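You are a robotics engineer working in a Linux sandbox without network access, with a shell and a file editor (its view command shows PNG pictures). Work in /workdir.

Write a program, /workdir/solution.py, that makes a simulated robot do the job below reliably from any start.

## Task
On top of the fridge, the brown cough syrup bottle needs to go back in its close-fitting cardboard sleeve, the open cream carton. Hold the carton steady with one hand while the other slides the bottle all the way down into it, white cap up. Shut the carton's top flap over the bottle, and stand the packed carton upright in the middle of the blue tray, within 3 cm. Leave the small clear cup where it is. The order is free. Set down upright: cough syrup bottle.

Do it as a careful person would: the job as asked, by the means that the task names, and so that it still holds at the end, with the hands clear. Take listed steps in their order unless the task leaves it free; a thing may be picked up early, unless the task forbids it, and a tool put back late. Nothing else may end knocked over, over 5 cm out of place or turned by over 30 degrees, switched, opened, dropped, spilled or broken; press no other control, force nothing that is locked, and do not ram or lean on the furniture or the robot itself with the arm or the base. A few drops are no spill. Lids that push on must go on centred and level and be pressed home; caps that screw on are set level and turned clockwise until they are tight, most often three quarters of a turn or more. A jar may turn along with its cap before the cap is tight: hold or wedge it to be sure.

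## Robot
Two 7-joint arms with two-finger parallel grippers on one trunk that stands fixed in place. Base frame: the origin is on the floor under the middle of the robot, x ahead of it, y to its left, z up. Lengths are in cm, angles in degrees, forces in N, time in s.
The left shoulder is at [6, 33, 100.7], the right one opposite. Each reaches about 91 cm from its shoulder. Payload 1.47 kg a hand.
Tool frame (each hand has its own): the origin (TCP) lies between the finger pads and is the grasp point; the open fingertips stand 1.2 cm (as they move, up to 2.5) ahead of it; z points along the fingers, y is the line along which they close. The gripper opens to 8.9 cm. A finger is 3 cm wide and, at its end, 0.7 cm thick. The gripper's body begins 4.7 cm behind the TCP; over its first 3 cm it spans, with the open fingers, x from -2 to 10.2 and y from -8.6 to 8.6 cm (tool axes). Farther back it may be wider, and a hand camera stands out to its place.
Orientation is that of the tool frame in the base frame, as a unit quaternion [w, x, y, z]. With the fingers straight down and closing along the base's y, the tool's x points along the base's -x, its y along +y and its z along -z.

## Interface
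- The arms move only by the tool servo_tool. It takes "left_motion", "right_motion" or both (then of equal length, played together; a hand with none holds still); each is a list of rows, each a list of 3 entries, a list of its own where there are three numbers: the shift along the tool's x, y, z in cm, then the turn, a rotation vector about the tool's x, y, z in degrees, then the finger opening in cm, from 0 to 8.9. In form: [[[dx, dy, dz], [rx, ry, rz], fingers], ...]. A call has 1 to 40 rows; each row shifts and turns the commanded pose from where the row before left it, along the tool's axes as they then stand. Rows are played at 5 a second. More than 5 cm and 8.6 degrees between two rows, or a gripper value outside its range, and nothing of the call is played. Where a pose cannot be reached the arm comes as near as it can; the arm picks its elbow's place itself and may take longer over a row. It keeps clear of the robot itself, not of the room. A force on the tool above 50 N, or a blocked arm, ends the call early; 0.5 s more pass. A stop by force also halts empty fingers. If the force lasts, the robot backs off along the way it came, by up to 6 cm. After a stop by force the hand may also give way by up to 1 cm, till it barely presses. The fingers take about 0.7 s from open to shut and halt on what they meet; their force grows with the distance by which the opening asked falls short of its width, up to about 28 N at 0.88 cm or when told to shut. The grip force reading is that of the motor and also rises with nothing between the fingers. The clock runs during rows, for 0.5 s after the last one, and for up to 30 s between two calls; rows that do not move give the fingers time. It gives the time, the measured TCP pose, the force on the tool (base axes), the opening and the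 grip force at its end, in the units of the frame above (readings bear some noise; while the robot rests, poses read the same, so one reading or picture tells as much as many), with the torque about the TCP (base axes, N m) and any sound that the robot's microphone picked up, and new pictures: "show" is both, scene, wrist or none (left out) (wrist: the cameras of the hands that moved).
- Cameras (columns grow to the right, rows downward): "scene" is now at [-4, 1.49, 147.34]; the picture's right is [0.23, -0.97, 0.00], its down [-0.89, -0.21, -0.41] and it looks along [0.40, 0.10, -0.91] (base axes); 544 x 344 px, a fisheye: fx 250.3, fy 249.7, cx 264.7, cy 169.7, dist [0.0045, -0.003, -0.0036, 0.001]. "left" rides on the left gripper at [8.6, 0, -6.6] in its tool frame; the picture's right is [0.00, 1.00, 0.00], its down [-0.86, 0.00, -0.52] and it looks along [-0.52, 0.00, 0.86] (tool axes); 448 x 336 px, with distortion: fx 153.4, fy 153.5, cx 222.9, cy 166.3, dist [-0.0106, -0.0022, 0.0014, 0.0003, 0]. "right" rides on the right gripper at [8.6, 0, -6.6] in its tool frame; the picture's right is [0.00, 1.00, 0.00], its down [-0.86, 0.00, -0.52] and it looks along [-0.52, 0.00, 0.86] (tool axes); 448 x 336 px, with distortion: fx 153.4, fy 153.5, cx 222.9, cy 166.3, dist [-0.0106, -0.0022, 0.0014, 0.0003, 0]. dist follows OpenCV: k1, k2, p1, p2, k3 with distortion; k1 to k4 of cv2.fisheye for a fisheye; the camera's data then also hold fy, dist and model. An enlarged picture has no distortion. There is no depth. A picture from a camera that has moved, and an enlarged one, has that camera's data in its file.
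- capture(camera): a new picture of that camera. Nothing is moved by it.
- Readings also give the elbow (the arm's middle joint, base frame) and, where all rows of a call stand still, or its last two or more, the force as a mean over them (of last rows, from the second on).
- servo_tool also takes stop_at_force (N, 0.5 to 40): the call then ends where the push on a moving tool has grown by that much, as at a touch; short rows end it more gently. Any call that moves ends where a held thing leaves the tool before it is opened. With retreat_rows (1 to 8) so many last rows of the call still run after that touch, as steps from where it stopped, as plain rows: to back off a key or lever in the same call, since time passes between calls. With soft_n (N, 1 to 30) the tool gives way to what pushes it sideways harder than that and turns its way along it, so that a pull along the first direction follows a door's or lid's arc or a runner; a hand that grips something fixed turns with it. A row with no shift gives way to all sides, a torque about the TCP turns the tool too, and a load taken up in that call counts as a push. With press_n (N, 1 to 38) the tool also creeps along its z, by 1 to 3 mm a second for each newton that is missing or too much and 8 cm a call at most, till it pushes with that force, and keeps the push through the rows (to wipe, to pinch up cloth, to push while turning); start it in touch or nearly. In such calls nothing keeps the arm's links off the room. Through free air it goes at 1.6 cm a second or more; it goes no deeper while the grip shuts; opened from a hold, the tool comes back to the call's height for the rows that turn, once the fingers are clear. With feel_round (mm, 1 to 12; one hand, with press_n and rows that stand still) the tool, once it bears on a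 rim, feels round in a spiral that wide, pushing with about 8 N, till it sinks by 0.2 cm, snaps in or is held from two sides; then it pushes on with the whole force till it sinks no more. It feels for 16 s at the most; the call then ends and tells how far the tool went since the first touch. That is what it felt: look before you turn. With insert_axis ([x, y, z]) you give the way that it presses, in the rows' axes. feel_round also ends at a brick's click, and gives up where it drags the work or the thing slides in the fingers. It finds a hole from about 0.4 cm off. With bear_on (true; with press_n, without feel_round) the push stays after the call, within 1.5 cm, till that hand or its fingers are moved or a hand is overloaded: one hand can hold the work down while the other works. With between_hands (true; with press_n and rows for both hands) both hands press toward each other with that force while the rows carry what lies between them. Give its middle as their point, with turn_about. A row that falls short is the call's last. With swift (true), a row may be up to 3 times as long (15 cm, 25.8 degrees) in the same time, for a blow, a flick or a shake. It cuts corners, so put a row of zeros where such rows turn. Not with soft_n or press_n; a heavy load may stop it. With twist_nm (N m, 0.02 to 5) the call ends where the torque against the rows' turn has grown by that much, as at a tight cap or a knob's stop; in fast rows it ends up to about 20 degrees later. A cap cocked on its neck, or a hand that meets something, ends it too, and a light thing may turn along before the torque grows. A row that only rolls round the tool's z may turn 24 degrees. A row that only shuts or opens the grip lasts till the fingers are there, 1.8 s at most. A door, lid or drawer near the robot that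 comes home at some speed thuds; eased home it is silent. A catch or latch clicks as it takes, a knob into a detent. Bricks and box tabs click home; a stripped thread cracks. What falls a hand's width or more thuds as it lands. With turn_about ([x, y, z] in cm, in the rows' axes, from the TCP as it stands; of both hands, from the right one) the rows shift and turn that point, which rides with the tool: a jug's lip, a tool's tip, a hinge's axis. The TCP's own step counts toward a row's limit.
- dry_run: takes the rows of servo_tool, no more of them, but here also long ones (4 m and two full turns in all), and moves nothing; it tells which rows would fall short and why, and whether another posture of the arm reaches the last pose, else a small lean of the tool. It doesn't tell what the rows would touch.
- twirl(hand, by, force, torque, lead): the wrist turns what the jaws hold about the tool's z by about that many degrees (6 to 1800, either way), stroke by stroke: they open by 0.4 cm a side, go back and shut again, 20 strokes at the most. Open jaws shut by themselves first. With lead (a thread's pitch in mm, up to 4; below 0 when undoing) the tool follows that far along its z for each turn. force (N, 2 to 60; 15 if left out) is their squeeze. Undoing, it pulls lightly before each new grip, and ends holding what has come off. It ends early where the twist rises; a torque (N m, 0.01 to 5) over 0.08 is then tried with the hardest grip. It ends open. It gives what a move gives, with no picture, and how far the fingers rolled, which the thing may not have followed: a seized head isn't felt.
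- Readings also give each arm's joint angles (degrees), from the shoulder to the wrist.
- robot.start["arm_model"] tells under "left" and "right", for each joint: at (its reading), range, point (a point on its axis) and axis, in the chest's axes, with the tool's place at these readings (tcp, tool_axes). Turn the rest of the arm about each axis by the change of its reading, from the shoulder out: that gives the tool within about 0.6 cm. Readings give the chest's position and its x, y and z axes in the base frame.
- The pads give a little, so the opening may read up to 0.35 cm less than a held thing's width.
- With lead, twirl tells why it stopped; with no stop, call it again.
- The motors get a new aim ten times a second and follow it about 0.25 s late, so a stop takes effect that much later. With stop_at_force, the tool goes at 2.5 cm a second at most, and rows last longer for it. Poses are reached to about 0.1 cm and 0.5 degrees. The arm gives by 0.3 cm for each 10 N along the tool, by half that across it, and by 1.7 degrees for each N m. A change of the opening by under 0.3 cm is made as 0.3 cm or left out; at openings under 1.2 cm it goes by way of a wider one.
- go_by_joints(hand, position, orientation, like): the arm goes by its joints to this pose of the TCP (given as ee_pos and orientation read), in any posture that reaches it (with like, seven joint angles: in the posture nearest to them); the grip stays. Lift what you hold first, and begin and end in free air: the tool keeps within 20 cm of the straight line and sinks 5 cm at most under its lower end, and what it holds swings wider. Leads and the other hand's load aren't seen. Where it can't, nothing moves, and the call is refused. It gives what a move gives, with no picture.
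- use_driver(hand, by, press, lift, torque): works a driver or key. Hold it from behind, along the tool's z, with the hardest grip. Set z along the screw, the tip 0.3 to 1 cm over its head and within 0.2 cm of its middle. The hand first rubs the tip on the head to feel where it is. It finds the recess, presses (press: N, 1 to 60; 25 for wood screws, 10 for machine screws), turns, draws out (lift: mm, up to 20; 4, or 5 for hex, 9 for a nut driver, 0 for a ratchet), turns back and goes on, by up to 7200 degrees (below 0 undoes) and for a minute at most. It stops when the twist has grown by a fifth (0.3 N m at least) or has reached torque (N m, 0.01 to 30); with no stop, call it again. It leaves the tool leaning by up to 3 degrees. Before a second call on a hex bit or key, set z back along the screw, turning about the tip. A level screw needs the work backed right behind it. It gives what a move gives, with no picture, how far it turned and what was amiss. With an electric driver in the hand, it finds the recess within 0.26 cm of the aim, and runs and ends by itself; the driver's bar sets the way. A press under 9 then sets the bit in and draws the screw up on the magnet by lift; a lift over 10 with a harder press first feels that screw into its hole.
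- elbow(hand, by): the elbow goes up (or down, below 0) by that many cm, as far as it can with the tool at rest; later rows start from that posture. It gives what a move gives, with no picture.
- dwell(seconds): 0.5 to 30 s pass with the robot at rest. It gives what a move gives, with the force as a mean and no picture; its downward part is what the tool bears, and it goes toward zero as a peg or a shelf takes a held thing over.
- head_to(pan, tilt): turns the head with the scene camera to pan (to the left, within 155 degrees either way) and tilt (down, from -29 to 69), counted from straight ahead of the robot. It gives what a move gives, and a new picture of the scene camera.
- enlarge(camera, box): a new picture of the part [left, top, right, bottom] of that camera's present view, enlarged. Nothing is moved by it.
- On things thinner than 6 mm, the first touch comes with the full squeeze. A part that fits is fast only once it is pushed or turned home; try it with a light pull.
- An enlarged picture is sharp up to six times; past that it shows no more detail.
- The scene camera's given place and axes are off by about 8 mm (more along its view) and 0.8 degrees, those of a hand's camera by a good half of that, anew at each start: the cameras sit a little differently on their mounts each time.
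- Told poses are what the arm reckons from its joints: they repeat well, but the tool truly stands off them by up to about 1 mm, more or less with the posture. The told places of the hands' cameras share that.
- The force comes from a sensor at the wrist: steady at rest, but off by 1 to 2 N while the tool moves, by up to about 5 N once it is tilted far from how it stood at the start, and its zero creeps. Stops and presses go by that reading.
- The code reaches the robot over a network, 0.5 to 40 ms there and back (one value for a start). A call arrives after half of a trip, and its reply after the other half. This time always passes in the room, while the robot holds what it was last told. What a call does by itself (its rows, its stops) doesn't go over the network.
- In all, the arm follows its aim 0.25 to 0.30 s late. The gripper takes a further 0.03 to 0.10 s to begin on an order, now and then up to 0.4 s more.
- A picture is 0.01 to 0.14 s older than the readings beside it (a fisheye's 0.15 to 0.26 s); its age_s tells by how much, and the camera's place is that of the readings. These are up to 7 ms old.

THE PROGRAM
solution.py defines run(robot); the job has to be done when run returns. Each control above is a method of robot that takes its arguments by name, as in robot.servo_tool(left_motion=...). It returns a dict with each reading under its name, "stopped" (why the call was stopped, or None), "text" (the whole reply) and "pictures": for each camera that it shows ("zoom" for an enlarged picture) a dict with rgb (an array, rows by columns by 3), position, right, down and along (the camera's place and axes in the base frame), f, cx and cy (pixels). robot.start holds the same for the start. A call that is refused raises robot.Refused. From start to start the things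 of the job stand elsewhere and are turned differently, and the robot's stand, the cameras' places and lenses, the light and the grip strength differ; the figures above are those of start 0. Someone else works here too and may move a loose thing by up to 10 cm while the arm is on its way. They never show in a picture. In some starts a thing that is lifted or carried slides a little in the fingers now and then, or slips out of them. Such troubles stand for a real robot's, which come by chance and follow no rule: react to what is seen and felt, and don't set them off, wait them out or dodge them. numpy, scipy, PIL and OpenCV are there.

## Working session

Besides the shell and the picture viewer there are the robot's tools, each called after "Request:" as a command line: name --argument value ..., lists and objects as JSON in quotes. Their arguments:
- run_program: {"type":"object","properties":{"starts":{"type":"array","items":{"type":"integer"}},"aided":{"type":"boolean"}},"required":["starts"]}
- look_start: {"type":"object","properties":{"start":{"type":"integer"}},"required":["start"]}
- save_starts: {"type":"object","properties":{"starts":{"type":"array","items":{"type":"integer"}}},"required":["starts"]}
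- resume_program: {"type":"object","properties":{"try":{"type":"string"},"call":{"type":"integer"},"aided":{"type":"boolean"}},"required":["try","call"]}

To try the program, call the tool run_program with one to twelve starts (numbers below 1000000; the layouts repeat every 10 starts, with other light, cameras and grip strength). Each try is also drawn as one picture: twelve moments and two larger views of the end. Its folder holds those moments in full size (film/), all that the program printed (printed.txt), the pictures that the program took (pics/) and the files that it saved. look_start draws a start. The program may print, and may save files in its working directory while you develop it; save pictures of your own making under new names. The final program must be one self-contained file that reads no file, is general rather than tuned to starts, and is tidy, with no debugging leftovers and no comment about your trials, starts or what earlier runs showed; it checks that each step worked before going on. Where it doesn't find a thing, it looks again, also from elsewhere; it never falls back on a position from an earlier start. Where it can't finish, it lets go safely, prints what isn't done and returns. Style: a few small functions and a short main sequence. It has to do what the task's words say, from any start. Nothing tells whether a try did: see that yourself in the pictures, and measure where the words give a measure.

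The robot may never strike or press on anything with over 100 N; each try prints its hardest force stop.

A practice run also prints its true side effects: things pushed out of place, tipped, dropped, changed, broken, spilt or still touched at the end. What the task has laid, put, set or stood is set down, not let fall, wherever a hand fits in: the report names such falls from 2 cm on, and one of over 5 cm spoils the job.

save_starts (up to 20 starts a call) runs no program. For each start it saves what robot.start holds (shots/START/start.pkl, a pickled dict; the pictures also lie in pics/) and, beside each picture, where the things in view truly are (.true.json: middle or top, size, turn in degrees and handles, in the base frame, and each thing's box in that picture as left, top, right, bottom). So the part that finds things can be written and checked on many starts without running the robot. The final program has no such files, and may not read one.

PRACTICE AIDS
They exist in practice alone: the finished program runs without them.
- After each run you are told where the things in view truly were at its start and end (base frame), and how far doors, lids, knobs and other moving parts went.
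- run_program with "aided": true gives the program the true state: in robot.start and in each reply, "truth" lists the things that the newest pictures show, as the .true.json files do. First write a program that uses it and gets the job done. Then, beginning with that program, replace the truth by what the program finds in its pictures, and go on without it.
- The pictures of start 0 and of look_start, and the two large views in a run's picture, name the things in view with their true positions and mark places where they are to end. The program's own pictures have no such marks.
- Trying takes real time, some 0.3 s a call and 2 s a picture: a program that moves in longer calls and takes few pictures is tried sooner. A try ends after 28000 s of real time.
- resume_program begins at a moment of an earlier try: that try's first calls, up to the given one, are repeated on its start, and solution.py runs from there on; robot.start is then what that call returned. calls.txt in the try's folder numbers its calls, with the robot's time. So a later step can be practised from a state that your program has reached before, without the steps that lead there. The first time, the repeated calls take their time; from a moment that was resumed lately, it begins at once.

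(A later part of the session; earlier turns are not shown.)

```bash
cd /workdir/dev; cat p2a_match.py p2_see.py
```

```text
# ---------------------------------------------------------------- seeing

# Colours as (lightness, yellowness): logarithms against the white of the fridge top.
WHITE, BLUE, BLACK, GREY = (0, 0), (-0.55, -1.8), (-1.5, 0), (-0.2, 0)
CREAM, HONEY, KRAFT, BROWN, SHADE = (-0.1, 0.1), (-0.45, 0.6), (-0.7, 0.45), (-0.9, 0.35), (-0.8, 0.1)


def ring(count, radius, start=0.):
    return radius * unit(start + np.arange(count) * 360 / count)


def lathe(outline, profile):
    """Coloured quads that wrap an outline, given as rows of (scale, height, colour up to there)."""
    rings = [outline * scale + height * UP for scale, height, _ in profile]
    return [([a[i - 1], a[i], b[i], b[i - 1]], row[2])
            for a, b, row in zip(rings, rings[1:], profile[1:]) for i in range(len(outline))]


def panel(a, b, colour):
    """A quad across the carton's width between two points (x, z)."""
    return [([(x, s * HALF, z) for (x, z), s in ((a, -1), (a, 1), (b, 1), (b, -1))], colour)]


def carton_quads(opening):
    """The carton with its flap open by that angle."""
    front = -HALF - 0.01
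    quads = lathe(ring(4, HALF * 2 ** 0.5, 45), [(0, 0, None), (1, 0, CREAM), (1, RIM - 0.62, CREAM), (1, RIM, BROWN),
                                                 (0.98, RIM, SHADE), (0.98, 0.3, SHADE), (0, 0.3, SHADE)])
    quads += panel((front, RIM - 1.17), (front, RIM), BROWN)
    for cell in np.vstack([ring(6, 1.6), [0, 0, 0]]):
        corners = np.roll(cell + ring(6, 0.83, 30), 1, 1) + [front, 0, 6.62]
        quads += [(corners[:4], HONEY), (corners[[3, 4, 5, 0]], HONEY)]
    hinge, along = np.array([HALF, RIM + 0.05]), unit(180 - opening)[:2]
    outward, tip = np.array([along[1], -along[0]]), hinge + 2 * HALF * along
    quads += panel(hinge, tip, CREAM) + panel(tip - 0.1 * along, tip - 0.1 * along - 1.2 * outward, CREAM)
    return quads + panel(*[hinge + 0.01 * outward + (HALF + s) * along for s in (-0.67, 0.67)], BROWN)


def slab_outline(x, y, corner):
    return np.vstack([(x - corner, y - corner, 0) * np.sign(unit(a)) + corner * unit(a + np.array([-45, 0, 45]))
                      for a in (45, 135, 225, 315)])


MODELS = {
    "open": carton_quads(125),
    "shut": carton_quads(0),
    "bottle": lathe(ring(24, 1), [(0, 0, None), (1.4, 0, BROWN), (1.7, 0.2, BROWN), (1.87, 0.6, BROWN), (1.87, 1.5, BROWN),
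                                  (RADIUS, 2.15, KRAFT), (RADIUS, 5.5, GREY), (RADIUS, 6.4, BROWN), (0.9, 7.8, BROWN),
                                  (1.42, 7.8, GREY), (1.45, TALL, GREY), (0, TALL, GREY)]),
    "cup": lathe(ring(16, 1), [(1.55, 0, None), (2.05, 4.2, GREY), (0, 4.2, GREY)]),
    "tray": lathe(slab_outline(*TRAY, 1.2), [(0.945, 0, None), (0.945, 4.5, BLUE), (1, 4.5, BLUE), (1, 5, BLUE), (0, 5, BLUE)]),
    "fridge": [(slab_outline(*FRIDGE, 0)[::3], WHITE), (slab_outline(2.4, 27, 0)[::3] - [FRIDGE[0] + 3.9, 0, 0], WHITE)],
    "fingers": [(np.add(quad, [0, y, 0]), BLACK) for y in (-4.24, 4.24)
                for quad, _ in lathe(slab_outline(1.42, 0.38, 0)[::3], [(1, -1.5, None), (1, 1.54, BLACK), (0, 1.54, BLACK)])],
}
# For each kind: the least score that counts as a find, and the blur (cm) of the search.
SIGHT = {"open": (10.5, 0.4), "shut": (10.5, 0.4), "bottle": (5.5, 0.4), "cup": (3.2, 0.4), "tray": (17, 1)}
WORKSPACE = lattice((32, 98), (-30, 35), (TOP, TOP + 12), step=33)


def first_hit(quads, rays):
    """For rays from the origin: the nearest quad, or -1, and its depth in ray lengths."""
    sides = np.cross(quads, np.roll(quads, 1, 1)).swapaxes(0, 1) @ rays.T
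    normals = np.cross(quads[:, 2] - quads[:, 0], quads[:, 3] - quads[:, 1])
    depth = np.sum(normals * quads[:, 0], 1)[:, None] / (normals @ rays.T + 1e-12)
    depth[((sides.min(0) < -1e-9) & (sides.max(0) > 1e-9)) | (depth <= 0)] = np.inf
    return np.where(np.isfinite(depth.min(0)), depth.argmin(0), -1), depth.min(0)


def contours(kind, eye, spacing):
    """The model's edges that show from the eye: points, sideways offsets and the colour steps across them."""
    quads, colours = (np.array(column, float) for column in zip(*MODELS[kind]))
    starts, runs = quads.reshape(-1, 3), (np.roll(quads, 1, 1) - quads).reshape(-1, 3)
    ends = np.cumsum(np.linalg.norm(runs, axis=1))
    marks = np.arange(spacing / 2, ends[-1], spacing)
    side = np.searchsorted(ends, marks)
    runs, own = runs[side], side // 4
    points = starts[side] + runs * (1 - (ends[side] - marks) / np.linalg.norm(runs, axis=1))[:, None]
    inward = np.cross(points - eye, runs)
    inward *= (0.02 * np.sign(np.sum(inward * (quads[own].mean(1) - points), 1)) / np.linalg.norm(inward, axis=1))[:, None]
    (inner, near), (outer, far) = (first_hit(quads - eye, points + s * inward - eye) for s in (1, -1))
    steps = colours[inner][:, None] - np.where(outer[:, None, None] < 0, [WHITE, BLUE, BLACK], colours[outer][:, None])
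    ranges = np.linalg.norm(points - eye, axis=1)
    shows = np.flatnonzero(((1 - np.maximum(near, far)) * ranges < 0.2) & (inner >= 0) & steps.any((1, 2)))
    cells = np.round((points - eye) * (np.median(ranges) / spacing / ranges)[:, None]) @ [1e8, 1e4, 1]
    once = shows[np.unique(cells[shows], return_index=True)[1]]
    return points[once], inward[once], steps[once] / (np.linalg.norm(steps[once], axis=-1, keepdims=True) + 1e-9)


def best(fits):
    return max(fits, key=lambda fit: fit.score)


class View:
    """A picture without distortion, which rates how well a model's edges lie on its own."""

    def __init__(self, picture, bias=0.):
        self.eye, self.f = np.add(picture["position"], bias), float(picture["f"])
        self.axes = np.array([picture["right"], picture["down"], picture["along"]])
        self.centre = float(picture["cx"]), float(picture["cy"])
        red, green, blue = np.log(picture["rgb"] + 25.).transpose(2, 0, 1)
        self.colours = np.dstack([(red + green + blue) / 3, (red + green) / 2 - blue]).astype("f4")
        self.free, self.slopes = np.ones(red.shape, "f4"), {}

    def edges(self, sigma):
        """Colour gradients at a blur of sigma pixels, scaled so that faint edges count nearly as much as strong ones."""
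        if sigma not in self.slopes:
            slope = np.dstack(np.gradient(cv2.GaussianBlur(self.colours, None, sigma), axis=(1, 0))) * 2.5 * sigma
            size = np.linalg.norm(slope, axis=2) + 1e-6
            crest = cv2.dilate(size, np.ones((2 * sigma + 1,) * 2))
            self.slopes[sigma] = slope * (self.free / size * np.cbrt(size / (crest + 0.03)))[..., None]
        return self.slopes[sigma]

    def hide(self, thing):
        """Blank a thing that has been found, so that it is not taken for another."""
        corners = self.project(np.vstack([quad for quad, _ in MODELS[thing.kind]]), thing.p, thing.R)
        outline = cv2.convexHull(np.column_stack(corners).astype("i4"))
        cv2.fillConvexPoly(self.free, outline, 0)
        cv2.polylines(self.free, [outline], True, 0, 5)
        self.slopes = {}

    def project(self, points, p, R):
        """The columns and the rows at which a thing's points show, for one pose of it or for many."""
        local = np.float32((p - self.eye) @ self.axes.T)[..., None] + np.float32(self.axes @ R @ points.T)
        x, y, z = np.moveaxis(local, -2, 0)
        scale = self.f / np.maximum(z, 0.5)
        return self.centre[0] + x * scale, self.centre[1] + y * scale

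    def rate(self, thing, p, R, blur):
        """For poses near the thing's: how many cm of its edges are found beyond chance, and of how many."""
        spacing = max(1.5 * blur, 0.4)
        points, inward, steps = contours(thing.kind, (self.eye - thing.p) @ thing.R, spacing)
        here, aside = (np.column_stack(self.project(x, thing.p, thing.R)) for x in (points, points + inward))
        across = aside - here
        across /= np.linalg.norm(across, axis=1, keepdims=True) + 1e-9
        wanted = (across[:, None, :, None] * steps[:, :, None, :]).reshape(-1, 3, 4)
        sigma = max(1, round(blur * self.f / np.linalg.norm(middle(thing) - self.eye)))
        found = cv2.remap(self.edges(sigma), *self.project(points, p, R), cv2.INTER_LINEAR)
        agree = (wanted.astype("f4") @ found.transpose(1, 2, 0)).max(1)
        inside = ((here > 0) & (here < self.colours.shape[1::-1])).all(1)
        return (agree * agree * agree - 0.2)[inside].sum(0) * spacing, inside.sum() * spacing

    def refine(self, thing, doubt, blurs):
        """Climb to the best pose nearby. doubt holds the spread in shift (cm) and in turn (degrees)."""
        rng, cover = np.random.default_rng(0), np.diag(np.square(doubt))
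        for blur in np.repeat(blurs, 3):
            tries = rng.multivariate_normal(np.zeros(6), cover, 300)
            R = Rotation.from_rotvec(tries[:, 3:], degrees=True).as_matrix() @ thing.R
            p = middle(thing) + tries[:, :3] - 5 * R[:, :, 2]
            scores, length = self.rate(thing, p, R, blur)
            elite = np.argsort(-scores)[:25]
            cover = 1.3 * np.cov(tries[elite].T) + 0.15 * cover
            thing = Thing(thing.kind, p[elite].mean(0), Rotation.from_matrix(R[elite]).mean().as_matrix())
        return Fit(thing, scores.max(), length)

    def locate(self, guesses, reach, blur, height=0., tilt=0., turn=5.):
        """The best fit within reach of the guesses. height, tilt and turn tell how far these may be off."""
        shifts, rough = lattice((-reach, reach), (-reach, reach), (0, 0), step=1.5 * blur), []
        for guess in guesses:
            scores, length = self.rate(guess, guess.p + shifts, guess.R, blur)
            rough.append(Fit(guess._replace(p=guess.p + shifts[scores.argmax()]), scores.max(), length))
        doubt, blurs = [1.2 * blur, 1.2 * blur, height, tilt, tilt, turn], blur * np.array([0.8, 0.5, 0.3])
        return best(self.refine(fit.thing, doubt, blurs) for fit in sorted(rough, key=lambda fit: fit.score)[-6:])


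def ways(kinds, spots, upright=True):
    """The ways in which a thing may stand, or lie, with its middle over each of the spots."""
    found = []
    for kind in kinds:
        yaws = range(0, {"bottle": 1, "cup": 1, "tray": 180}.get(kind, 360) if upright else 360, 15)
        rolls = [0] if upright or kind == "bottle" else [0, 90, 180, 270]
        for spot, yaw, roll in product(spots, yaws, rolls):
            R = turned("ZYZ", yaw, 0 if upright else 90, roll)
            rest = 5 if upright else RADIUS if kind == "bottle" else HALF
            found.append(Thing(kind, np.r_[spot[:2], TOP + rest] - 5 * R[:, 2], R))
    return found


def spun(thing, angles):
    """The thing turned about the vertical through its middle by each of the angles."""
    return [Thing(thing.kind, middle(thing) - 5 * R[:, 2], R) for R in turned("Z", np.array(angles)) @ thing.R]


def find(view, kinds, fridge):
    """Search the whole fridge top for a thing; lying too, if it is not plainly standing."""
    least, blur = SIGHT[kinds[0]]
    cells = fridge.p + lattice((-16.5, 16.5), (-16.5, 16.5), (0, 0), step=16.5)
    fit = view.locate(ways(kinds, cells), 8.5, blur)
    if fit.score < 1.5 * least and kinds[0] not in ("tray", "cup"):
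        fit = best([fit, view.locate(ways(kinds, cells, upright=False), 8.5, blur)])
    if "open" in kinds:
        sides = fit.thing.R @ turned("Z", np.arange(0, 360, 90))
        fit = best(view.locate([Thing(kind, fit.thing.p, R)], 1, blur) for kind in kinds for R in sides)
    return fit.thing if fit.score > least else None


class Eyes:
    """The cameras, each with the offset by which it is found to sit beside its given place."""

    def __init__(self, robot, arms):
        self.robot, self.arms = robot, arms
        self.offsets, self.cup = {"scene": [], "left": [], "right": []}, None
        robot.head_to(pan=0, tilt=45)

    def zoom(self, camera, points):
        whole = self.robot.capture(camera=camera)["pictures"][camera]
        local = (points - whole["position"]) @ np.transpose([whole["right"], whole["down"], whole["along"]])
        off = np.linalg.norm(local[:, :2], axis=1, keepdims=True) + 1e-9
        angle = np.minimum(np.arctan2(off, local[:, 2:]), 1.3)
        at = whole["f"] * local[:, :2] / off * (angle if camera == "scene" else np.tan(angle))
        at = np.clip(at + [whole["cx"], whole["cy"]], 0, whole["rgb"].shape[1::-1]).astype(int)
        return self.robot.enlarge(camera=camera, box=[*at.min(0).tolist(), *at.max(0).tolist()])["pictures"]["zoom"]

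    def by_hand(self, arm, points):
        """A view from the hand's camera, whose true place follows from where the open fingers show."""
        fingers = Thing("fingers", arm.pose[:3], arm.R)
        picture = self.zoom(arm.side, np.vstack([points, placed(lattice((-2, 2), (-5, 5), (0, 0)), fingers.p, arm.R)]))
        if arm.fingers == WIDE:
            seen = View(picture).refine(fingers, [0.45, 0.45, 0.45, 0, 0, 0], [0.4, 0.25, 0.12, 0.06]).thing
            self.offsets[arm.side].append((fingers.p - seen.p) @ arm.R)
        return View(picture, arm.R @ np.median(self.offsets[arm.side], 0))

    def survey(self, filled):
        """Everything on the fridge top, by the head camera and, where that is not enough, by the hands'."""
        wanted = {"carton": ["shut", "open"]} if filled else {"carton": ["open"], "bottle": ["bottle"]}
        wanted.update(tray=["tray"], cup=["cup"])
        view = View(self.zoom("scene", WORKSPACE), sum(self.offsets["scene"]))
        guesses = [Thing("fridge", np.array([x, 0, TOP]), np.eye(3)) for x in (56, 66, 76)]
        scene = {"fridge": view.locate(guesses, 9, 0.7, turn=1.5).thing}
        for arm in (*self.arms[::-1], None):
            for name, kinds in wanted.items():
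                thing = scene.get(name) or find(view, kinds, scene["fridge"]) or (self.cup if name == "cup" else None)
                if thing:
                    scene[name] = thing
                    view.hide(thing)
            if arm is None or (self.offsets["scene"] and wanted.keys() <= scene.keys()):
                break
            arm.go(arm.lookout)
            view = self.by_hand(arm, WORKSPACE)
            arm.park()
            scene = self.aligned(scene, view)
        self.cup = scene.get("cup")
        for name in {"carton", "tray"} - scene.keys():
            raise Trouble(f"the {name} is not to be seen")
        return scene

    def aligned(self, scene, view):
        """The scene shifted to where a hand's camera has it, which also tells the head camera's offset."""
        fits = [(thing, view.locate([thing], 4.5, SIGHT[thing.kind][1])) for thing in scene.values() if thing.kind in SIGHT]
        shifts = [fit.thing.p - thing.p for thing, fit in fits if fit.score > SIGHT[thing.kind][0]]
        if not shifts:
            return scene
        self.offsets["scene"].append(np.median(shifts, 0) * [1, 1, 0])
        return {name: thing._replace(p=thing.p + self.offsets["scene"][-1]) for name, thing in scene.items()}

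    def inspect(self, arm, thing):
        """Find a thing again from close by."""
        least, blur = SIGHT[thing.kind]
        size, reach, angles = (22, 11, range(-45, 46, 15)) if thing.kind == "tray" else (8, 3.5, (-10, 0, 10))
        view = self.by_hand(arm, middle(thing) + lattice((-size, size), (-size, size), (-5, 7), step=size))
        fit = view.locate(spun(thing, angles), reach, 0.75 * blur)
        if fit.score < 0.7 * least:
            raise Trouble("a thing is no longer where it was seen")
        return fit.thing

    def at_mouth(self, holder, thing, tilt):
        """A fine fit, by the holding hand's camera, of its carton or of the bottle's foot over that."""
        view = self.by_hand(holder, holder.pose[:3] + lattice((-4, 4), (-4, 4), (2, 10), step=8))
        guesses = [thing._replace(p=thing.p + z * UP) for z in (-0.9, -0.6, -0.3, 0, 0.3)]
        fit = view.locate(guesses, 0.8, 0.11, height=0.15, tilt=tilt, turn=2 * tilt)
        return fit.thing if fit.score > 2.5 else thing
```

```bash
cd /workdir/dev; cat p3_plan.py
```

```text
# ---------------------------------------------------------------- planning

# Solid parts as boxes, (middle, half sizes) in the thing's own axes.
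BODY = ((0, 0, RIM / 2), (HALF, HALF, RIM / 2))
BOXES = {
    "shut": [BODY],
    "open": [BODY, ((3.1, 0, 11.7), (0.7, HALF, 1)), ((4.4, 0, 14), (0.7, HALF, 1.3))],
    "bottle": [((0, 0, TALL / 2), (RADIUS, RADIUS, TALL / 2))],
    "cup": [((0, 0, 2.1), (2.4, 2.4, 2.4))],
    "tray": [((s * 9.1, 0, 2.5), (0.7, TRAY[1], 2.6)) for s in (-1, 1)]
    + [((0, s * 14.6, 2.5), (TRAY[0], 0.7, 2.6)) for s in (-1, 1)],
    "fridge": [((FRIDGE[0] + 22, 0, 0), (20, 90, 90)), ((0, -FRIDGE[1] - 32, 0), (36, 30, 5))],  # wall, counter
}
# A hand as slabs of points: ranges along its x, y (mirrored) and z.
SLABS = [((-1.5, 1.5), (3.8, 4.6), (-1, 2)), ((-1.6, 1.6), (3.8, 6), (-3.5, -2)), ((-1.9, 1.9), (0, 8), (-8, -4.7)),
         ((-3.6, 3.6), (0, 5), (-15, -10)), ((7, 10.2), (0, 1.7), (-9, -5.3)), ((-4.5, 4.5), (0, 4.5), (-29, -18))]
GRIP_HEIGHTS = {"bottle": (6,), "shut": (7.4, 8.4), "open": (9.6, 11.1, 7.6, 6)}


HAND = np.vstack([lattice(*slab, step=3) * [1, s, 1] for slab in SLABS for s in (-1, 1)])


def clearance(points, things):
    """For each set of points, its least distance from the things."""
    least = np.full(points.shape[:-2], 9.)
    for thing in things:
        local = (points - thing.p) @ thing.R
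        for centre, half in BOXES[thing.kind]:
            gap = np.linalg.norm(np.maximum(np.abs(local - centre) - half, 0), axis=-1)
            least = np.minimum(least, gap.min(-1))
    return least


def hand_room(poses, things):
    """How far the hand stays from the things at these poses and on its way in."""
    return np.min([clearance(placed(HAND, backed(poses, d)[..., :3], frame(poses)), things) for d in (0, 4, 8)], 0)


def hull(kind):
    return np.vstack([lattice(*[(c - h, c + h) for c, h in zip(*box)], step=2.8) for box in BOXES[kind]])


def strain(arm, poses):
    """How awkward the poses are for the arm; 100 or more is out of its reach."""
    z = frame(poses)[..., 2]
    flange = poses[..., :3] - 24.7 * z - arm.shoulder
    along = np.sum(flange * z, -1)
    wrist = np.hypot(along, np.linalg.norm(flange - along[..., None] * z, axis=-1) - 7.6)
    twist = np.abs(wrap(poses[..., 3] - bearing(poses[..., :3] - arm.shoulder)))
    askew = np.abs(poses[..., 4]) * np.sin(np.radians(np.minimum(np.where(poses[..., 4] < 0, 180 - twist, twist), 90)))
    return (twist / 90 + askew / 12 + np.maximum(wrist - 56, 0) / 2 + np.maximum(30 - wrist, 0) / 2
            + 100 * ((wrist > 63) | (twist > 165)))


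def inset(fridge, points):
    """How far the points lie inside the fridge top's edges."""
    return (FRIDGE - np.abs((points - fridge.p) @ fridge.R)[..., :2]).min(-1)


def free_spots(scene):
    """Points of the fridge top that lie neither near its edges nor in the tray."""
    fridge, tray = scene["fridge"], scene["tray"]
    spots = fridge.p + lattice((6 - FRIDGE[0], 6), (6 - FRIDGE[1], FRIDGE[1] - 6), (0, 0), step=2.5) @ fridge.R.T
    return spots[(np.abs((spots - tray.p) @ tray.R)[:, :2] - TRAY).max(1) > 3.3]


def holding_pose(p, heading):
    """From the carton's front, low and almost level, which leaves its top free for the other hand."""
    tcp = p - 1.8 * unit(heading) + 4 * UP
    return np.concatenate([tcp, np.stack([heading, 70 + 0 * heading], -1)], -1)


def above(p, height, heading):
    """The upright pose whose fingertips are at that height over the point."""
    return np.concatenate([p + (height + TIP) * UP, np.stack(np.broadcast_arrays(heading + 0 * p[..., 0], 0), -1)], -1)


def within_reach(filler, carton_p, heading, bottle_p, margin=0.):
    """Whether the filling hand can take a bottle there without meeting the holding arm or the carton."""
    away = bottle_p - carton_p
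    beside = filler.sign * np.sum(away * unit(heading + 90), -1) - margin
    ahead = np.sum(away * unit(heading), -1)
    outward = bearing(bottle_p - filler.shoulder)
    return ((beside > 12.5 - np.clip(ahead, 0, 12) / 2) & (np.linalg.norm(away, axis=-1) > 12 + margin)
            & (strain(filler, above(bottle_p + margin * unit(outward), 21, outward)) < 100))


def waiting_spots(scene):
    """Where the bottle may be stood: free of the cup, too."""
    spots = free_spots(scene)
    return spots[clearance(spots[:, None], [scene["cup"]]) > 4.5] if "cup" in scene else spots


def station_cost(holder, filler, scene, p, heading, slack=0.):
    """How well the carton can be held and filled there; 100 or more is not at all."""
    fixed = [thing for name, thing in scene.items() if name not in ("carton", "bottle")]
    hold, edge, away = holding_pose(p, heading), inset(scene["fridge"], p), p - holder.shoulder
    room = np.minimum(hand_room(hold, fixed), clearance(placed(hull("open"), p, turned("Z", heading)), fixed))
    reach = strain(filler, above(p, 22.5 - 2 * slack, heading)) + strain(filler, above(p + (10 - 2 * slack) * unit(heading), 17, heading))
    cramped = (np.linalg.norm(away[..., :2], axis=-1) < 52 - 3 * slack) | (np.abs(wrap(heading - bearing(away))) > 38)
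    ready = within_reach(filler, p, heading, scene["bottle"].p, 1.5 - 1.5 * slack) if "bottle" in scene else np.True_
    choice = within_reach(filler, p[..., None, :], heading[..., None], waiting_spots(scene), 3.5 - 1.5 * slack).sum(-1)
    return (strain(holder, hold) + reach / 1.9 + 100 * (reach > 99) + np.maximum(4 - room, 0) * 2 + np.maximum(11 - edge, 0) / 2
            + ~ready * (4 + 100 * (choice < 3)) + 3 * (holder.sign > 0)
            + 100 * (cramped | (room < 2.4 - 1.2 * slack) | (edge < 3.5)))


def stations(arms, scene):
    """Where the carton might stand for filling, best first: places, costs, the hinge's headings, filling arms."""
    p = np.repeat(free_spots(scene), 5, 0)
    for slack in (0, 0.6):
        found = []
        for holder, filler in (arms, arms[::-1]):
            heading = bearing(p - holder.shoulder) + np.resize([-30, -15, 0, 15, 30], len(p))
            cost = station_cost(holder, filler, scene, p, heading, slack)
            found += [(p[i], cost[i], heading[i], filler) for i in np.flatnonzero(cost < 100)]
        if found:
            return [np.array(column) for column in zip(*sorted(found, key=lambda station: station[1]))]
    raise Trouble("there is no room to fill the carton")


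def bottle_places(filler, scene, p, heading):
    """Where the bottle should wait for a carton there, with costs; None if it needs no moving."""
    bottle = scene.get("bottle")
    if not bottle or (standing(bottle) and within_reach(filler, p, heading, bottle.p)):
        return None
    spots = waiting_spots(scene)
    margins = np.sum([within_reach(filler, p, heading, spots, margin) for margin in (1, 2, 3)], 0)
    costs = np.maximum(11 - inset(scene["fridge"], spots), 0) / 2 + 3 * (3 - margins)
    return spots[margins > 0], costs[margins > 0]


def roles(arms, scene):
    """The holding and the filling arm, if the carton can be filled as it stands."""
    carton = scene["carton"]
    for holder, filler in (arms, arms[::-1]):
        if standing(carton) and station_cost(holder, filler, scene, carton.p, bearing(carton.R[:, 0]), 1) < 100:
            return holder, filler
    return None, None


def grips(thing, stand_up):
    """Poses that take the thing, each with the lean at which it is put down again and a cost."""
    axis = thing.R[:, 2]
    if standing(thing):
        headings = bearing(thing.R[:, 0]) + np.arange(0, 360, 30 if thing.kind == "bottle" else 90)
        options = [(height, heading, lean, lean, rank + abs(lean - 20 * (thing.kind != "open")) / 25)
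                   for rank, height in enumerate(GRIP_HEIGHTS[thing.kind]) for heading in headings for lean in (0, 20, 35, 50, 65)]
    elif stand_up:
        options = [(6, bearing(-axis), 40, -50, 1), (6, bearing(-axis), 50, -40, 1), (6, bearing(axis), -30, 60, 0)]
    else:
        options = [(5, bearing(s * axis), lean, lean, lean / 25) for s in (-1, 1) for lean in (0, 20, 35, 50)]
    for height, heading, lean, final, cost in options:
        pose = np.r_[thing.p + height * axis, heading, lean]
        lowest = placed(HAND + [0, 0, 0.4], pose[:3], frame(pose))[:, 2].min()
        pose = shifted(pose, max(0., TOP + 0.9 - lowest) * UP)
        if hand_room(pose, [thing]) > 0.55:
            yield pose, final, cost


def way_in(grip):
    return raised(backed(grip, 8)), backed(grip, 8), backed(grip, 4.5), grip


def in_hand(thing, pose):
    return Thing(thing.kind, (thing.p - pose[:3]) @ frame(pose), frame(pose).T @ thing.R)


def drops(arm, load, lean, spots, headings):
    """Hand poses that put the load on the spots. Headings, if given, are its hinge's or, lying, its top's."""
    level = frame(np.array([0, 0, 0, 0, lean]))
    if headings is None:
        turns = np.array([-50, -25, 0, 25, 50]) + 180 * (lean < 0)
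        headings = (bearing(spots - arm.shoulder)[:, None] + turns).ravel()
        spots = np.repeat(spots, len(turns), 0)
    else:
        headings = headings - bearing(pointing(load._replace(R=level @ load.R)))
    poses = np.c_[spots, headings, np.full(len(spots), lean)]
    poses[:, :2] -= (frame(poses) @ middle(load))[:, :2]
    poses[:, 2] -= (placed(hull(load.kind), load.p, load.R) @ level[2]).min()
    return facing(arm, poses)


def route(load, start, end, others):
    """The lowest way, straight or bent, on which hand and load stay clear even if the load slides down."""
    body, side = placed(hull(load.kind), load.p, load.R), unit(bearing(end - start) + 90)
    for lift, bend in product((5, 11, 16.5, 21), (0, 8, -8, 14, -14)):
        way = shifted(np.array([start, shifted((start + end) / 2, bend * side), end]), lift * UP)
        path = np.linspace(way[:2], way[1:], 14).reshape(-1, 5)
        hand, carried = (placed(points, path[:, :3], frame(path)) for points in (HAND, body))
        cloud = np.concatenate([hand, carried, carried - 4.5 * UP], 1)
        over_top = bend == 0 or inset(others["fridge"], way[1, :3]) > 4
        if over_top and clearance(cloud, others.values()).min() > 1.2 and cloud[..., 2].min() > TOP:
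            return way
    return None


def pairings(arm, thing, others, spots, costs, headings, stand_up):
    """The arm's best ways to take the thing and put it on one of the spots: (cost, grip pose, end pose)."""
    for grip, lean, cost in grips(thing, stand_up):
        grip, room = facing(arm, grip), hand_room(grip, others)
        cost += max(strain(arm, grip), strain(arm, backed(grip, 8))) + max(3 - room, 0) * 2
        if cost > 99 or room < 0.6:
            continue
        load = in_hand(thing, grip)
        ends = drops(arm, load, lean, spots, headings)
        total = cost + np.repeat(costs, len(ends) // len(spots)) + strain(arm, shifted(ends, 8 * UP))
        order = np.argsort(total)[:150]
        ends, total = ends[order], total[order]
        cloud = placed(placed(hull(thing.kind), load.p, load.R), ends[:, :3], frame(ends))
        room = np.minimum(hand_room(ends, others), clearance(cloud, others))
        total += np.maximum(4 - room, 0) * 2 + 100 * (room < 1.3)
        yield from [(total[i], grip, ends[i]) for i in np.argsort(total)[:2] if total[i] < 100]


def plan_move(arms, scene, name, spots, costs, headings=None, stand_up=True):
    """The best way to take a thing to one of the spots, or None."""
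    thing, others = scene[name], {key: other for key, other in scene.items() if key != name}
    options = [(*option, arm) for arm in arms if len(spots)
               for option in pairings(arm, thing, others.values(), spots, costs, headings, stand_up)]
    plans = []
    for cost, grip, end, arm in sorted(options, key=lambda option: option[0])[:24]:
        way = route(in_hand(thing, grip), grip, end, others)
        if way is not None:
            plans.append((cost + (way[0, 2] - grip[2]) / 3, arm, grip, way, end))
    for _, arm, grip, way, end in sorted(plans, key=lambda plan: plan[0]):
        if arm.can(*way_in(grip), *way, end, backed(end, 7)):
            return Plan(name, arm, grip, way, end)
    return None


def plan_towards(arms, scene, name, spots, costs, headings=None):
    """A move that stands the thing on one of the spots or, where no one grip does, within easy reach."""
    near = free_spots(scene)
    far = np.linalg.norm(near - [52, 0, TOP], axis=1) / 5
    plan = plan_move(arms, scene, name, spots, costs, headings) or plan_move(arms, scene, name, near, far)
    if not plan and not standing(scene[name]):
        tops = np.resize([130, 180, 230], 3 * len(near))
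        plan = plan_move(arms, scene, name, np.repeat(near, 3, 0), np.repeat(far, 3), tops, stand_up=False)
    if not plan:
        raise Trouble(f"there is no way to take the {name}")
    return plan


def plan_arranging(arms, scene):
    """The next move that gets carton and bottle ready for filling, or None if they are."""
    holder, filler = roles(arms, scene)
    if holder:
        places = bottle_places(filler, scene, scene["carton"].p, bearing(scene["carton"].R[:, 0]))
        return places and plan_towards(arms, scene, "bottle", *places)
    spots, costs, headings, fillers = stations(arms, scene)
    places = bottle_places(fillers[0], scene, spots[0], headings[0])
    return (places and plan_move(arms, scene, "bottle", *places)) or plan_towards(arms, scene, "carton", spots, costs, headings)
```

```bash
cd /workdir/dev; cat p4_job.py shim_log.py
```

```text
# ---------------------------------------------------------------- the job

def approach(eyes, arm, thing, grip):
    """Bring the open hand round the thing, steered by the hand's camera. Returns the thing as seen."""
    arm.go(way_in(grip)[0])
    for leg in range(3):
        seen = eyes.inspect(arm, thing)
        is_round = thing.kind == "bottle" and standing(thing)
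        turn = 0. if is_round else wrap(bearing(pointing(seen)) - bearing(pointing(thing)))
        grip = np.r_[middle(seen) + turned("Z", turn) @ (grip[:3] - middle(thing)), grip[3] + turn, grip[4]]
        thing = seen
        if arm.feel(*way_in(grip)[leg:leg + 2], step=1):
            raise Trouble("the hand met something on its way in")
    return thing


def move(eyes, scene, plan):
    """Carry a thing as planned and set it down by touch."""
    name, arm, grip, way, end = plan
    approach(eyes, arm, scene[name], grip)
    if name == "bottle":
        arm.close_on(2 * RADIUS, 0)
    else:
        arm.close_on(2 * HALF, 2 * HALF - 0.55)
    arm.go(raised(arm.pose, way[0, 2]), step=1.2)
    arm.go(*way[1:], step=2)
    if np.linalg.norm((end[:3] - scene["tray"].p)[:2]) < 6:
        shift = (eyes.inspect(arm, scene["tray"]).p - scene["tray"].p) * [1, 1, 0]
        end = shifted(end, shift)
        arm.go(shifted(way[2], shift), step=1.2)
    arm.go(shifted(end, 5 * UP), step=1.2)
    arm.set_down(end[2])


def hold_carton(eyes, holder, carton):
    """Grip the carton where it stands. Returns it, placed by its mouth as that is now seen."""
    carton = approach(eyes, holder, carton, facing(holder, holding_pose(carton.p, bearing(carton.R[:, 0]))))
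    holder.close_on(2 * HALF, 2 * HALF - 0.4)
    carton = eyes.at_mouth(holder, carton, tilt=1)
    mouth = carton.p + RIM * carton.R[:, 2]
    return Thing("open", np.r_[mouth[:2], TOP], turned("Z", bearing(carton.R[:, 0])))


def take_bottle(eyes, arm, scene, heading):
    """Take the bottle by its cap from straight above."""
    bottle, others = scene["bottle"], [thing for name, thing in scene.items() if name != "bottle"]
    poses = facing(arm, above(np.tile(bottle.p, (5, 1)), TALL - PINCH, heading + np.array([0, -30, 30, -60, 60])))
    approach(eyes, arm, bottle, poses[np.argmax(np.minimum(hand_room(poses, others), 3) - strain(arm, poses))])
    arm.close_on(2.9, 0)


def slide_in(eyes, holder, arm, carton):
    """Line the bottle up over the held carton by the holding hand's camera and lower it in."""
    hang = TIP + TALL - PINCH
    over = facing(arm, above(carton.p, RIM + 2.2 + TALL - PINCH, bearing(carton.R[:, 0])))
    arm.go(raised(arm.pose, over[2]), step=1.2)
    arm.go(shifted(over, 8 * arm.sign * carton.R[:, 1]), over, step=2)
    for nudge in (0, 0.2, -0.2):
        arm.feel(shifted(over, -1.4 * UP))
        for _ in range(3):
            foot = eyes.at_mouth(holder, Thing("bottle", arm.pose[:3] - hang * UP, np.eye(3)), tilt=0).p
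            miss = carton.p + (RIM + 0.8) * UP + nudge * carton.R[:, 0] - foot
            arm.feel(shifted(arm.pose, miss))
            if np.linalg.norm(miss[:2]) < 0.15:
                break
        arm.feel(shifted(arm.pose, (TOP + RIM + TIP - 0.4 - arm.pose[2]) * UP))
        if arm.pose[2] < TOP + RIM + TIP + 0.5:
            arm.grip(3.4)
            return
        arm.go(raised(arm.pose, over[2]), step=1)
    raise Trouble("the bottle does not go in")


def press_home(arm, carton):
    """Feel for the cap with shut fingers and push on it. Tells whether the bottle is right down inside."""
    def at(height):
        return facing(arm, above(carton.p, height, bearing(carton.R[:, 0])))

    if np.linalg.norm((arm.pose - at(0))[:2]) > 3:
        arm.go(at(RIM + 9))
    arm.go(at(RIM + 2.5))
    arm.grip(0)
    return arm.feel(at(TALL - 0.6), force=5) and arm.pose[2] - TIP < TOP + RIM + 0.1


def shut_flap(arm, carton):
    """Sweep the flap over from behind with shut fingers and press it down till its tongue is home."""
    def at(along, height):
        return facing(arm, above(carton.p + along * carton.R[:, 0], RIM + height, bearing(carton.R[:, 0])))

    arm.go(at(0, 6.3), at(8, 6.3), at(8, 2.4))
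    arm.go(at(0.7, 2.4), step=0.8)
    if not arm.feel(at(0.7, -0.5)) or arm.pose[2] - TIP > TOP + RIM + 0.5:
        raise Trouble("the flap did not go down flat")


def fill(eyes, scene, holder, filler):
    """Hold the carton and put the bottle in. Returns the carton, and whether the bottle is felt in it."""
    carton = hold_carton(eyes, holder, scene["carton"])
    if "bottle" in scene:
        take_bottle(eyes, filler, scene, bearing(carton.R[:, 0]))
        slide_in(eyes, holder, filler, carton)
    return carton, press_home(filler, carton)


def in_tray(scene):
    return standing(scene["carton"]) and np.linalg.norm((scene["carton"].p - scene["tray"].p)[:2]) < 2


def clear_hands(arms):
    for arm in sorted(arms, key=lambda arm: -arm.pose[2]):
        arm.park()


def run(robot):
    arms = Arm(robot, "right"), Arm(robot, "left")
    eyes = Eyes(robot, arms)
    filled = set_down = False
    for _ in range(16):
        try:
            clear_hands(arms)
            scene = eyes.survey(filled)
            if scene["carton"].kind == "shut":
                if set_down and in_tray(scene):
                    print("Done: the packed carton stands in the middle of the tray.")
                    return
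                set_down = False
                move(eyes, scene, plan_towards(arms, scene, "carton", scene["tray"].p[None] + 0.3 * UP, [0]))
                set_down = True
            elif plan := plan_arranging(arms, scene):
                move(eyes, scene, plan)
            else:
                holder, filler = roles(arms, scene)
                carton, filled = fill(eyes, scene, holder, filler)
                if filled:
                    shut_flap(filler, carton)
        except (Trouble, robot.Refused) as trouble:
            print("Looking again:", trouble)
    with suppress(robot.Refused):
        clear_hands(arms)
    print("Not done:", "the shut carton does not stand in the tray." if filled else "the bottle is not in the carton.")


# ======== dev logging
import pickle, time, traceback
np.set_printoptions(precision=2, suppress=True, linewidth=200)
_LOG = open('log.txt', 'w')
def log(*a): _print(*a, file=_LOG, flush=True)
def tstr(t): return f"{t.kind}({middle(t)[0]:.1f},{middle(t)[1]:.1f},{bearing(pointing(t)):.0f}{'' if standing(t) else ' LYING'})"
class Spy:
    def __init__(s, robot): s._r = robot; s.start = robot.start; s.Refused = robot.Refused; s.n = 0
    def __getattr__(s, name):
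        def call(**kw):
            s.n += 1
            r = getattr(s._r, name)(**kw)
            who = '<'.join([f.name for f in traceback.extract_stack()[-2::-1] if f.name not in ('go', 'run', 'call', 'play')][:2])
            h = kw.get('hand') or ('left' if 'left_motion' in kw else 'right')
            if name in ('servo_tool', 'go_by_joints'):
                R = Rotation.from_quat(np.roll(r[h + '_orientation'], -1)).as_matrix()
                st = (r['stopped'] or '').replace('the force on the tool changed by as much as was asked', 'TOUCH').split(';')[0].split('): ')[-1]
                ex = {k: v for k, v in r.items() if k == 'heard' or 'out of reach' in k}
                log(f"#{s.n} {r['clock']:.0f}s {who} {h[0]} {np.array(r[h+'_ee_pos'])} h{bearing(R[:,1])+90:.0f} l{np.degrees(np.arctan2(R[2,0],-R[2,2])):.1f} F{r[h+'_force']} w{r[h+'_grip_width']} g{r[h+'_grip_force']} j{np.round(r[h+'_joint angles']).astype(int).tolist()}", st, ex or '')
            if name == 'dry_run' and 'short' in r['text']: log(f"#{s.n} dry", r['text'][:170])
            return r
        return call
_plan_move = plan_move
def plan_move(arms, scene, name, *a, **k):
    t = time.time(); plan = _plan_move(arms, scene, name, *a, **k)
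    log('PLAN', name, plan and (plan.arm.side, plan.grip, plan.end, 'lift', round(float(plan.way[0, 2] - plan.grip[2]), 1), 'bend', round(float(np.linalg.norm(plan.way[1, :2] - plan.way[::2, :2].mean(0))))), f'{time.time()-t:.1f}s'); return plan
_print = print
def print(*a, **k):
    log('PRINT', *a); _print(' '.join(map(str, a))[:90])
_SAVED = []
_zoom = Eyes.zoom
def zoom(s, camera, points):
    pic = _zoom(s, camera, points); _SAVED.append(s.robot.n)
    pickle.dump(dict(pic=pic, n=s.robot.n), open(f'z{s.robot.n:03d}_{camera}.pkl', 'wb')); return pic
Eyes.zoom = zoom
_locate = View.locate
def locate(s, guesses, reach, blur, *a, **k):
    fit = _locate(s, guesses, reach, blur, *a, **k); who = [f.name for f in traceback.extract_stack()[-2::-1] if f.name[0] != '<'][0]
    if who != 'best': log(f'   z{_SAVED[-1]} {who} {tstr(fit.thing)} {fit.score:.1f}', fit.thing.p if who == 'at_mouth' else '')
    pickle.dump((s.eye, tuple(fit.thing), float(fit.score), who), open(f'z{_SAVED[-1]:03d}.fits', 'ab')); return fit
View.locate = locate
_survey = Eyes.survey
def survey(s, filled):
    scene = _survey(s, filled); log('SCENE', *[tstr(t) for t in scene.values()], {k: np.median(v, 0) for k, v in s.offsets.items() if v}); return scene
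Eyes.survey = survey
_run = run
def run(robot): _run(Spy(robot))
```

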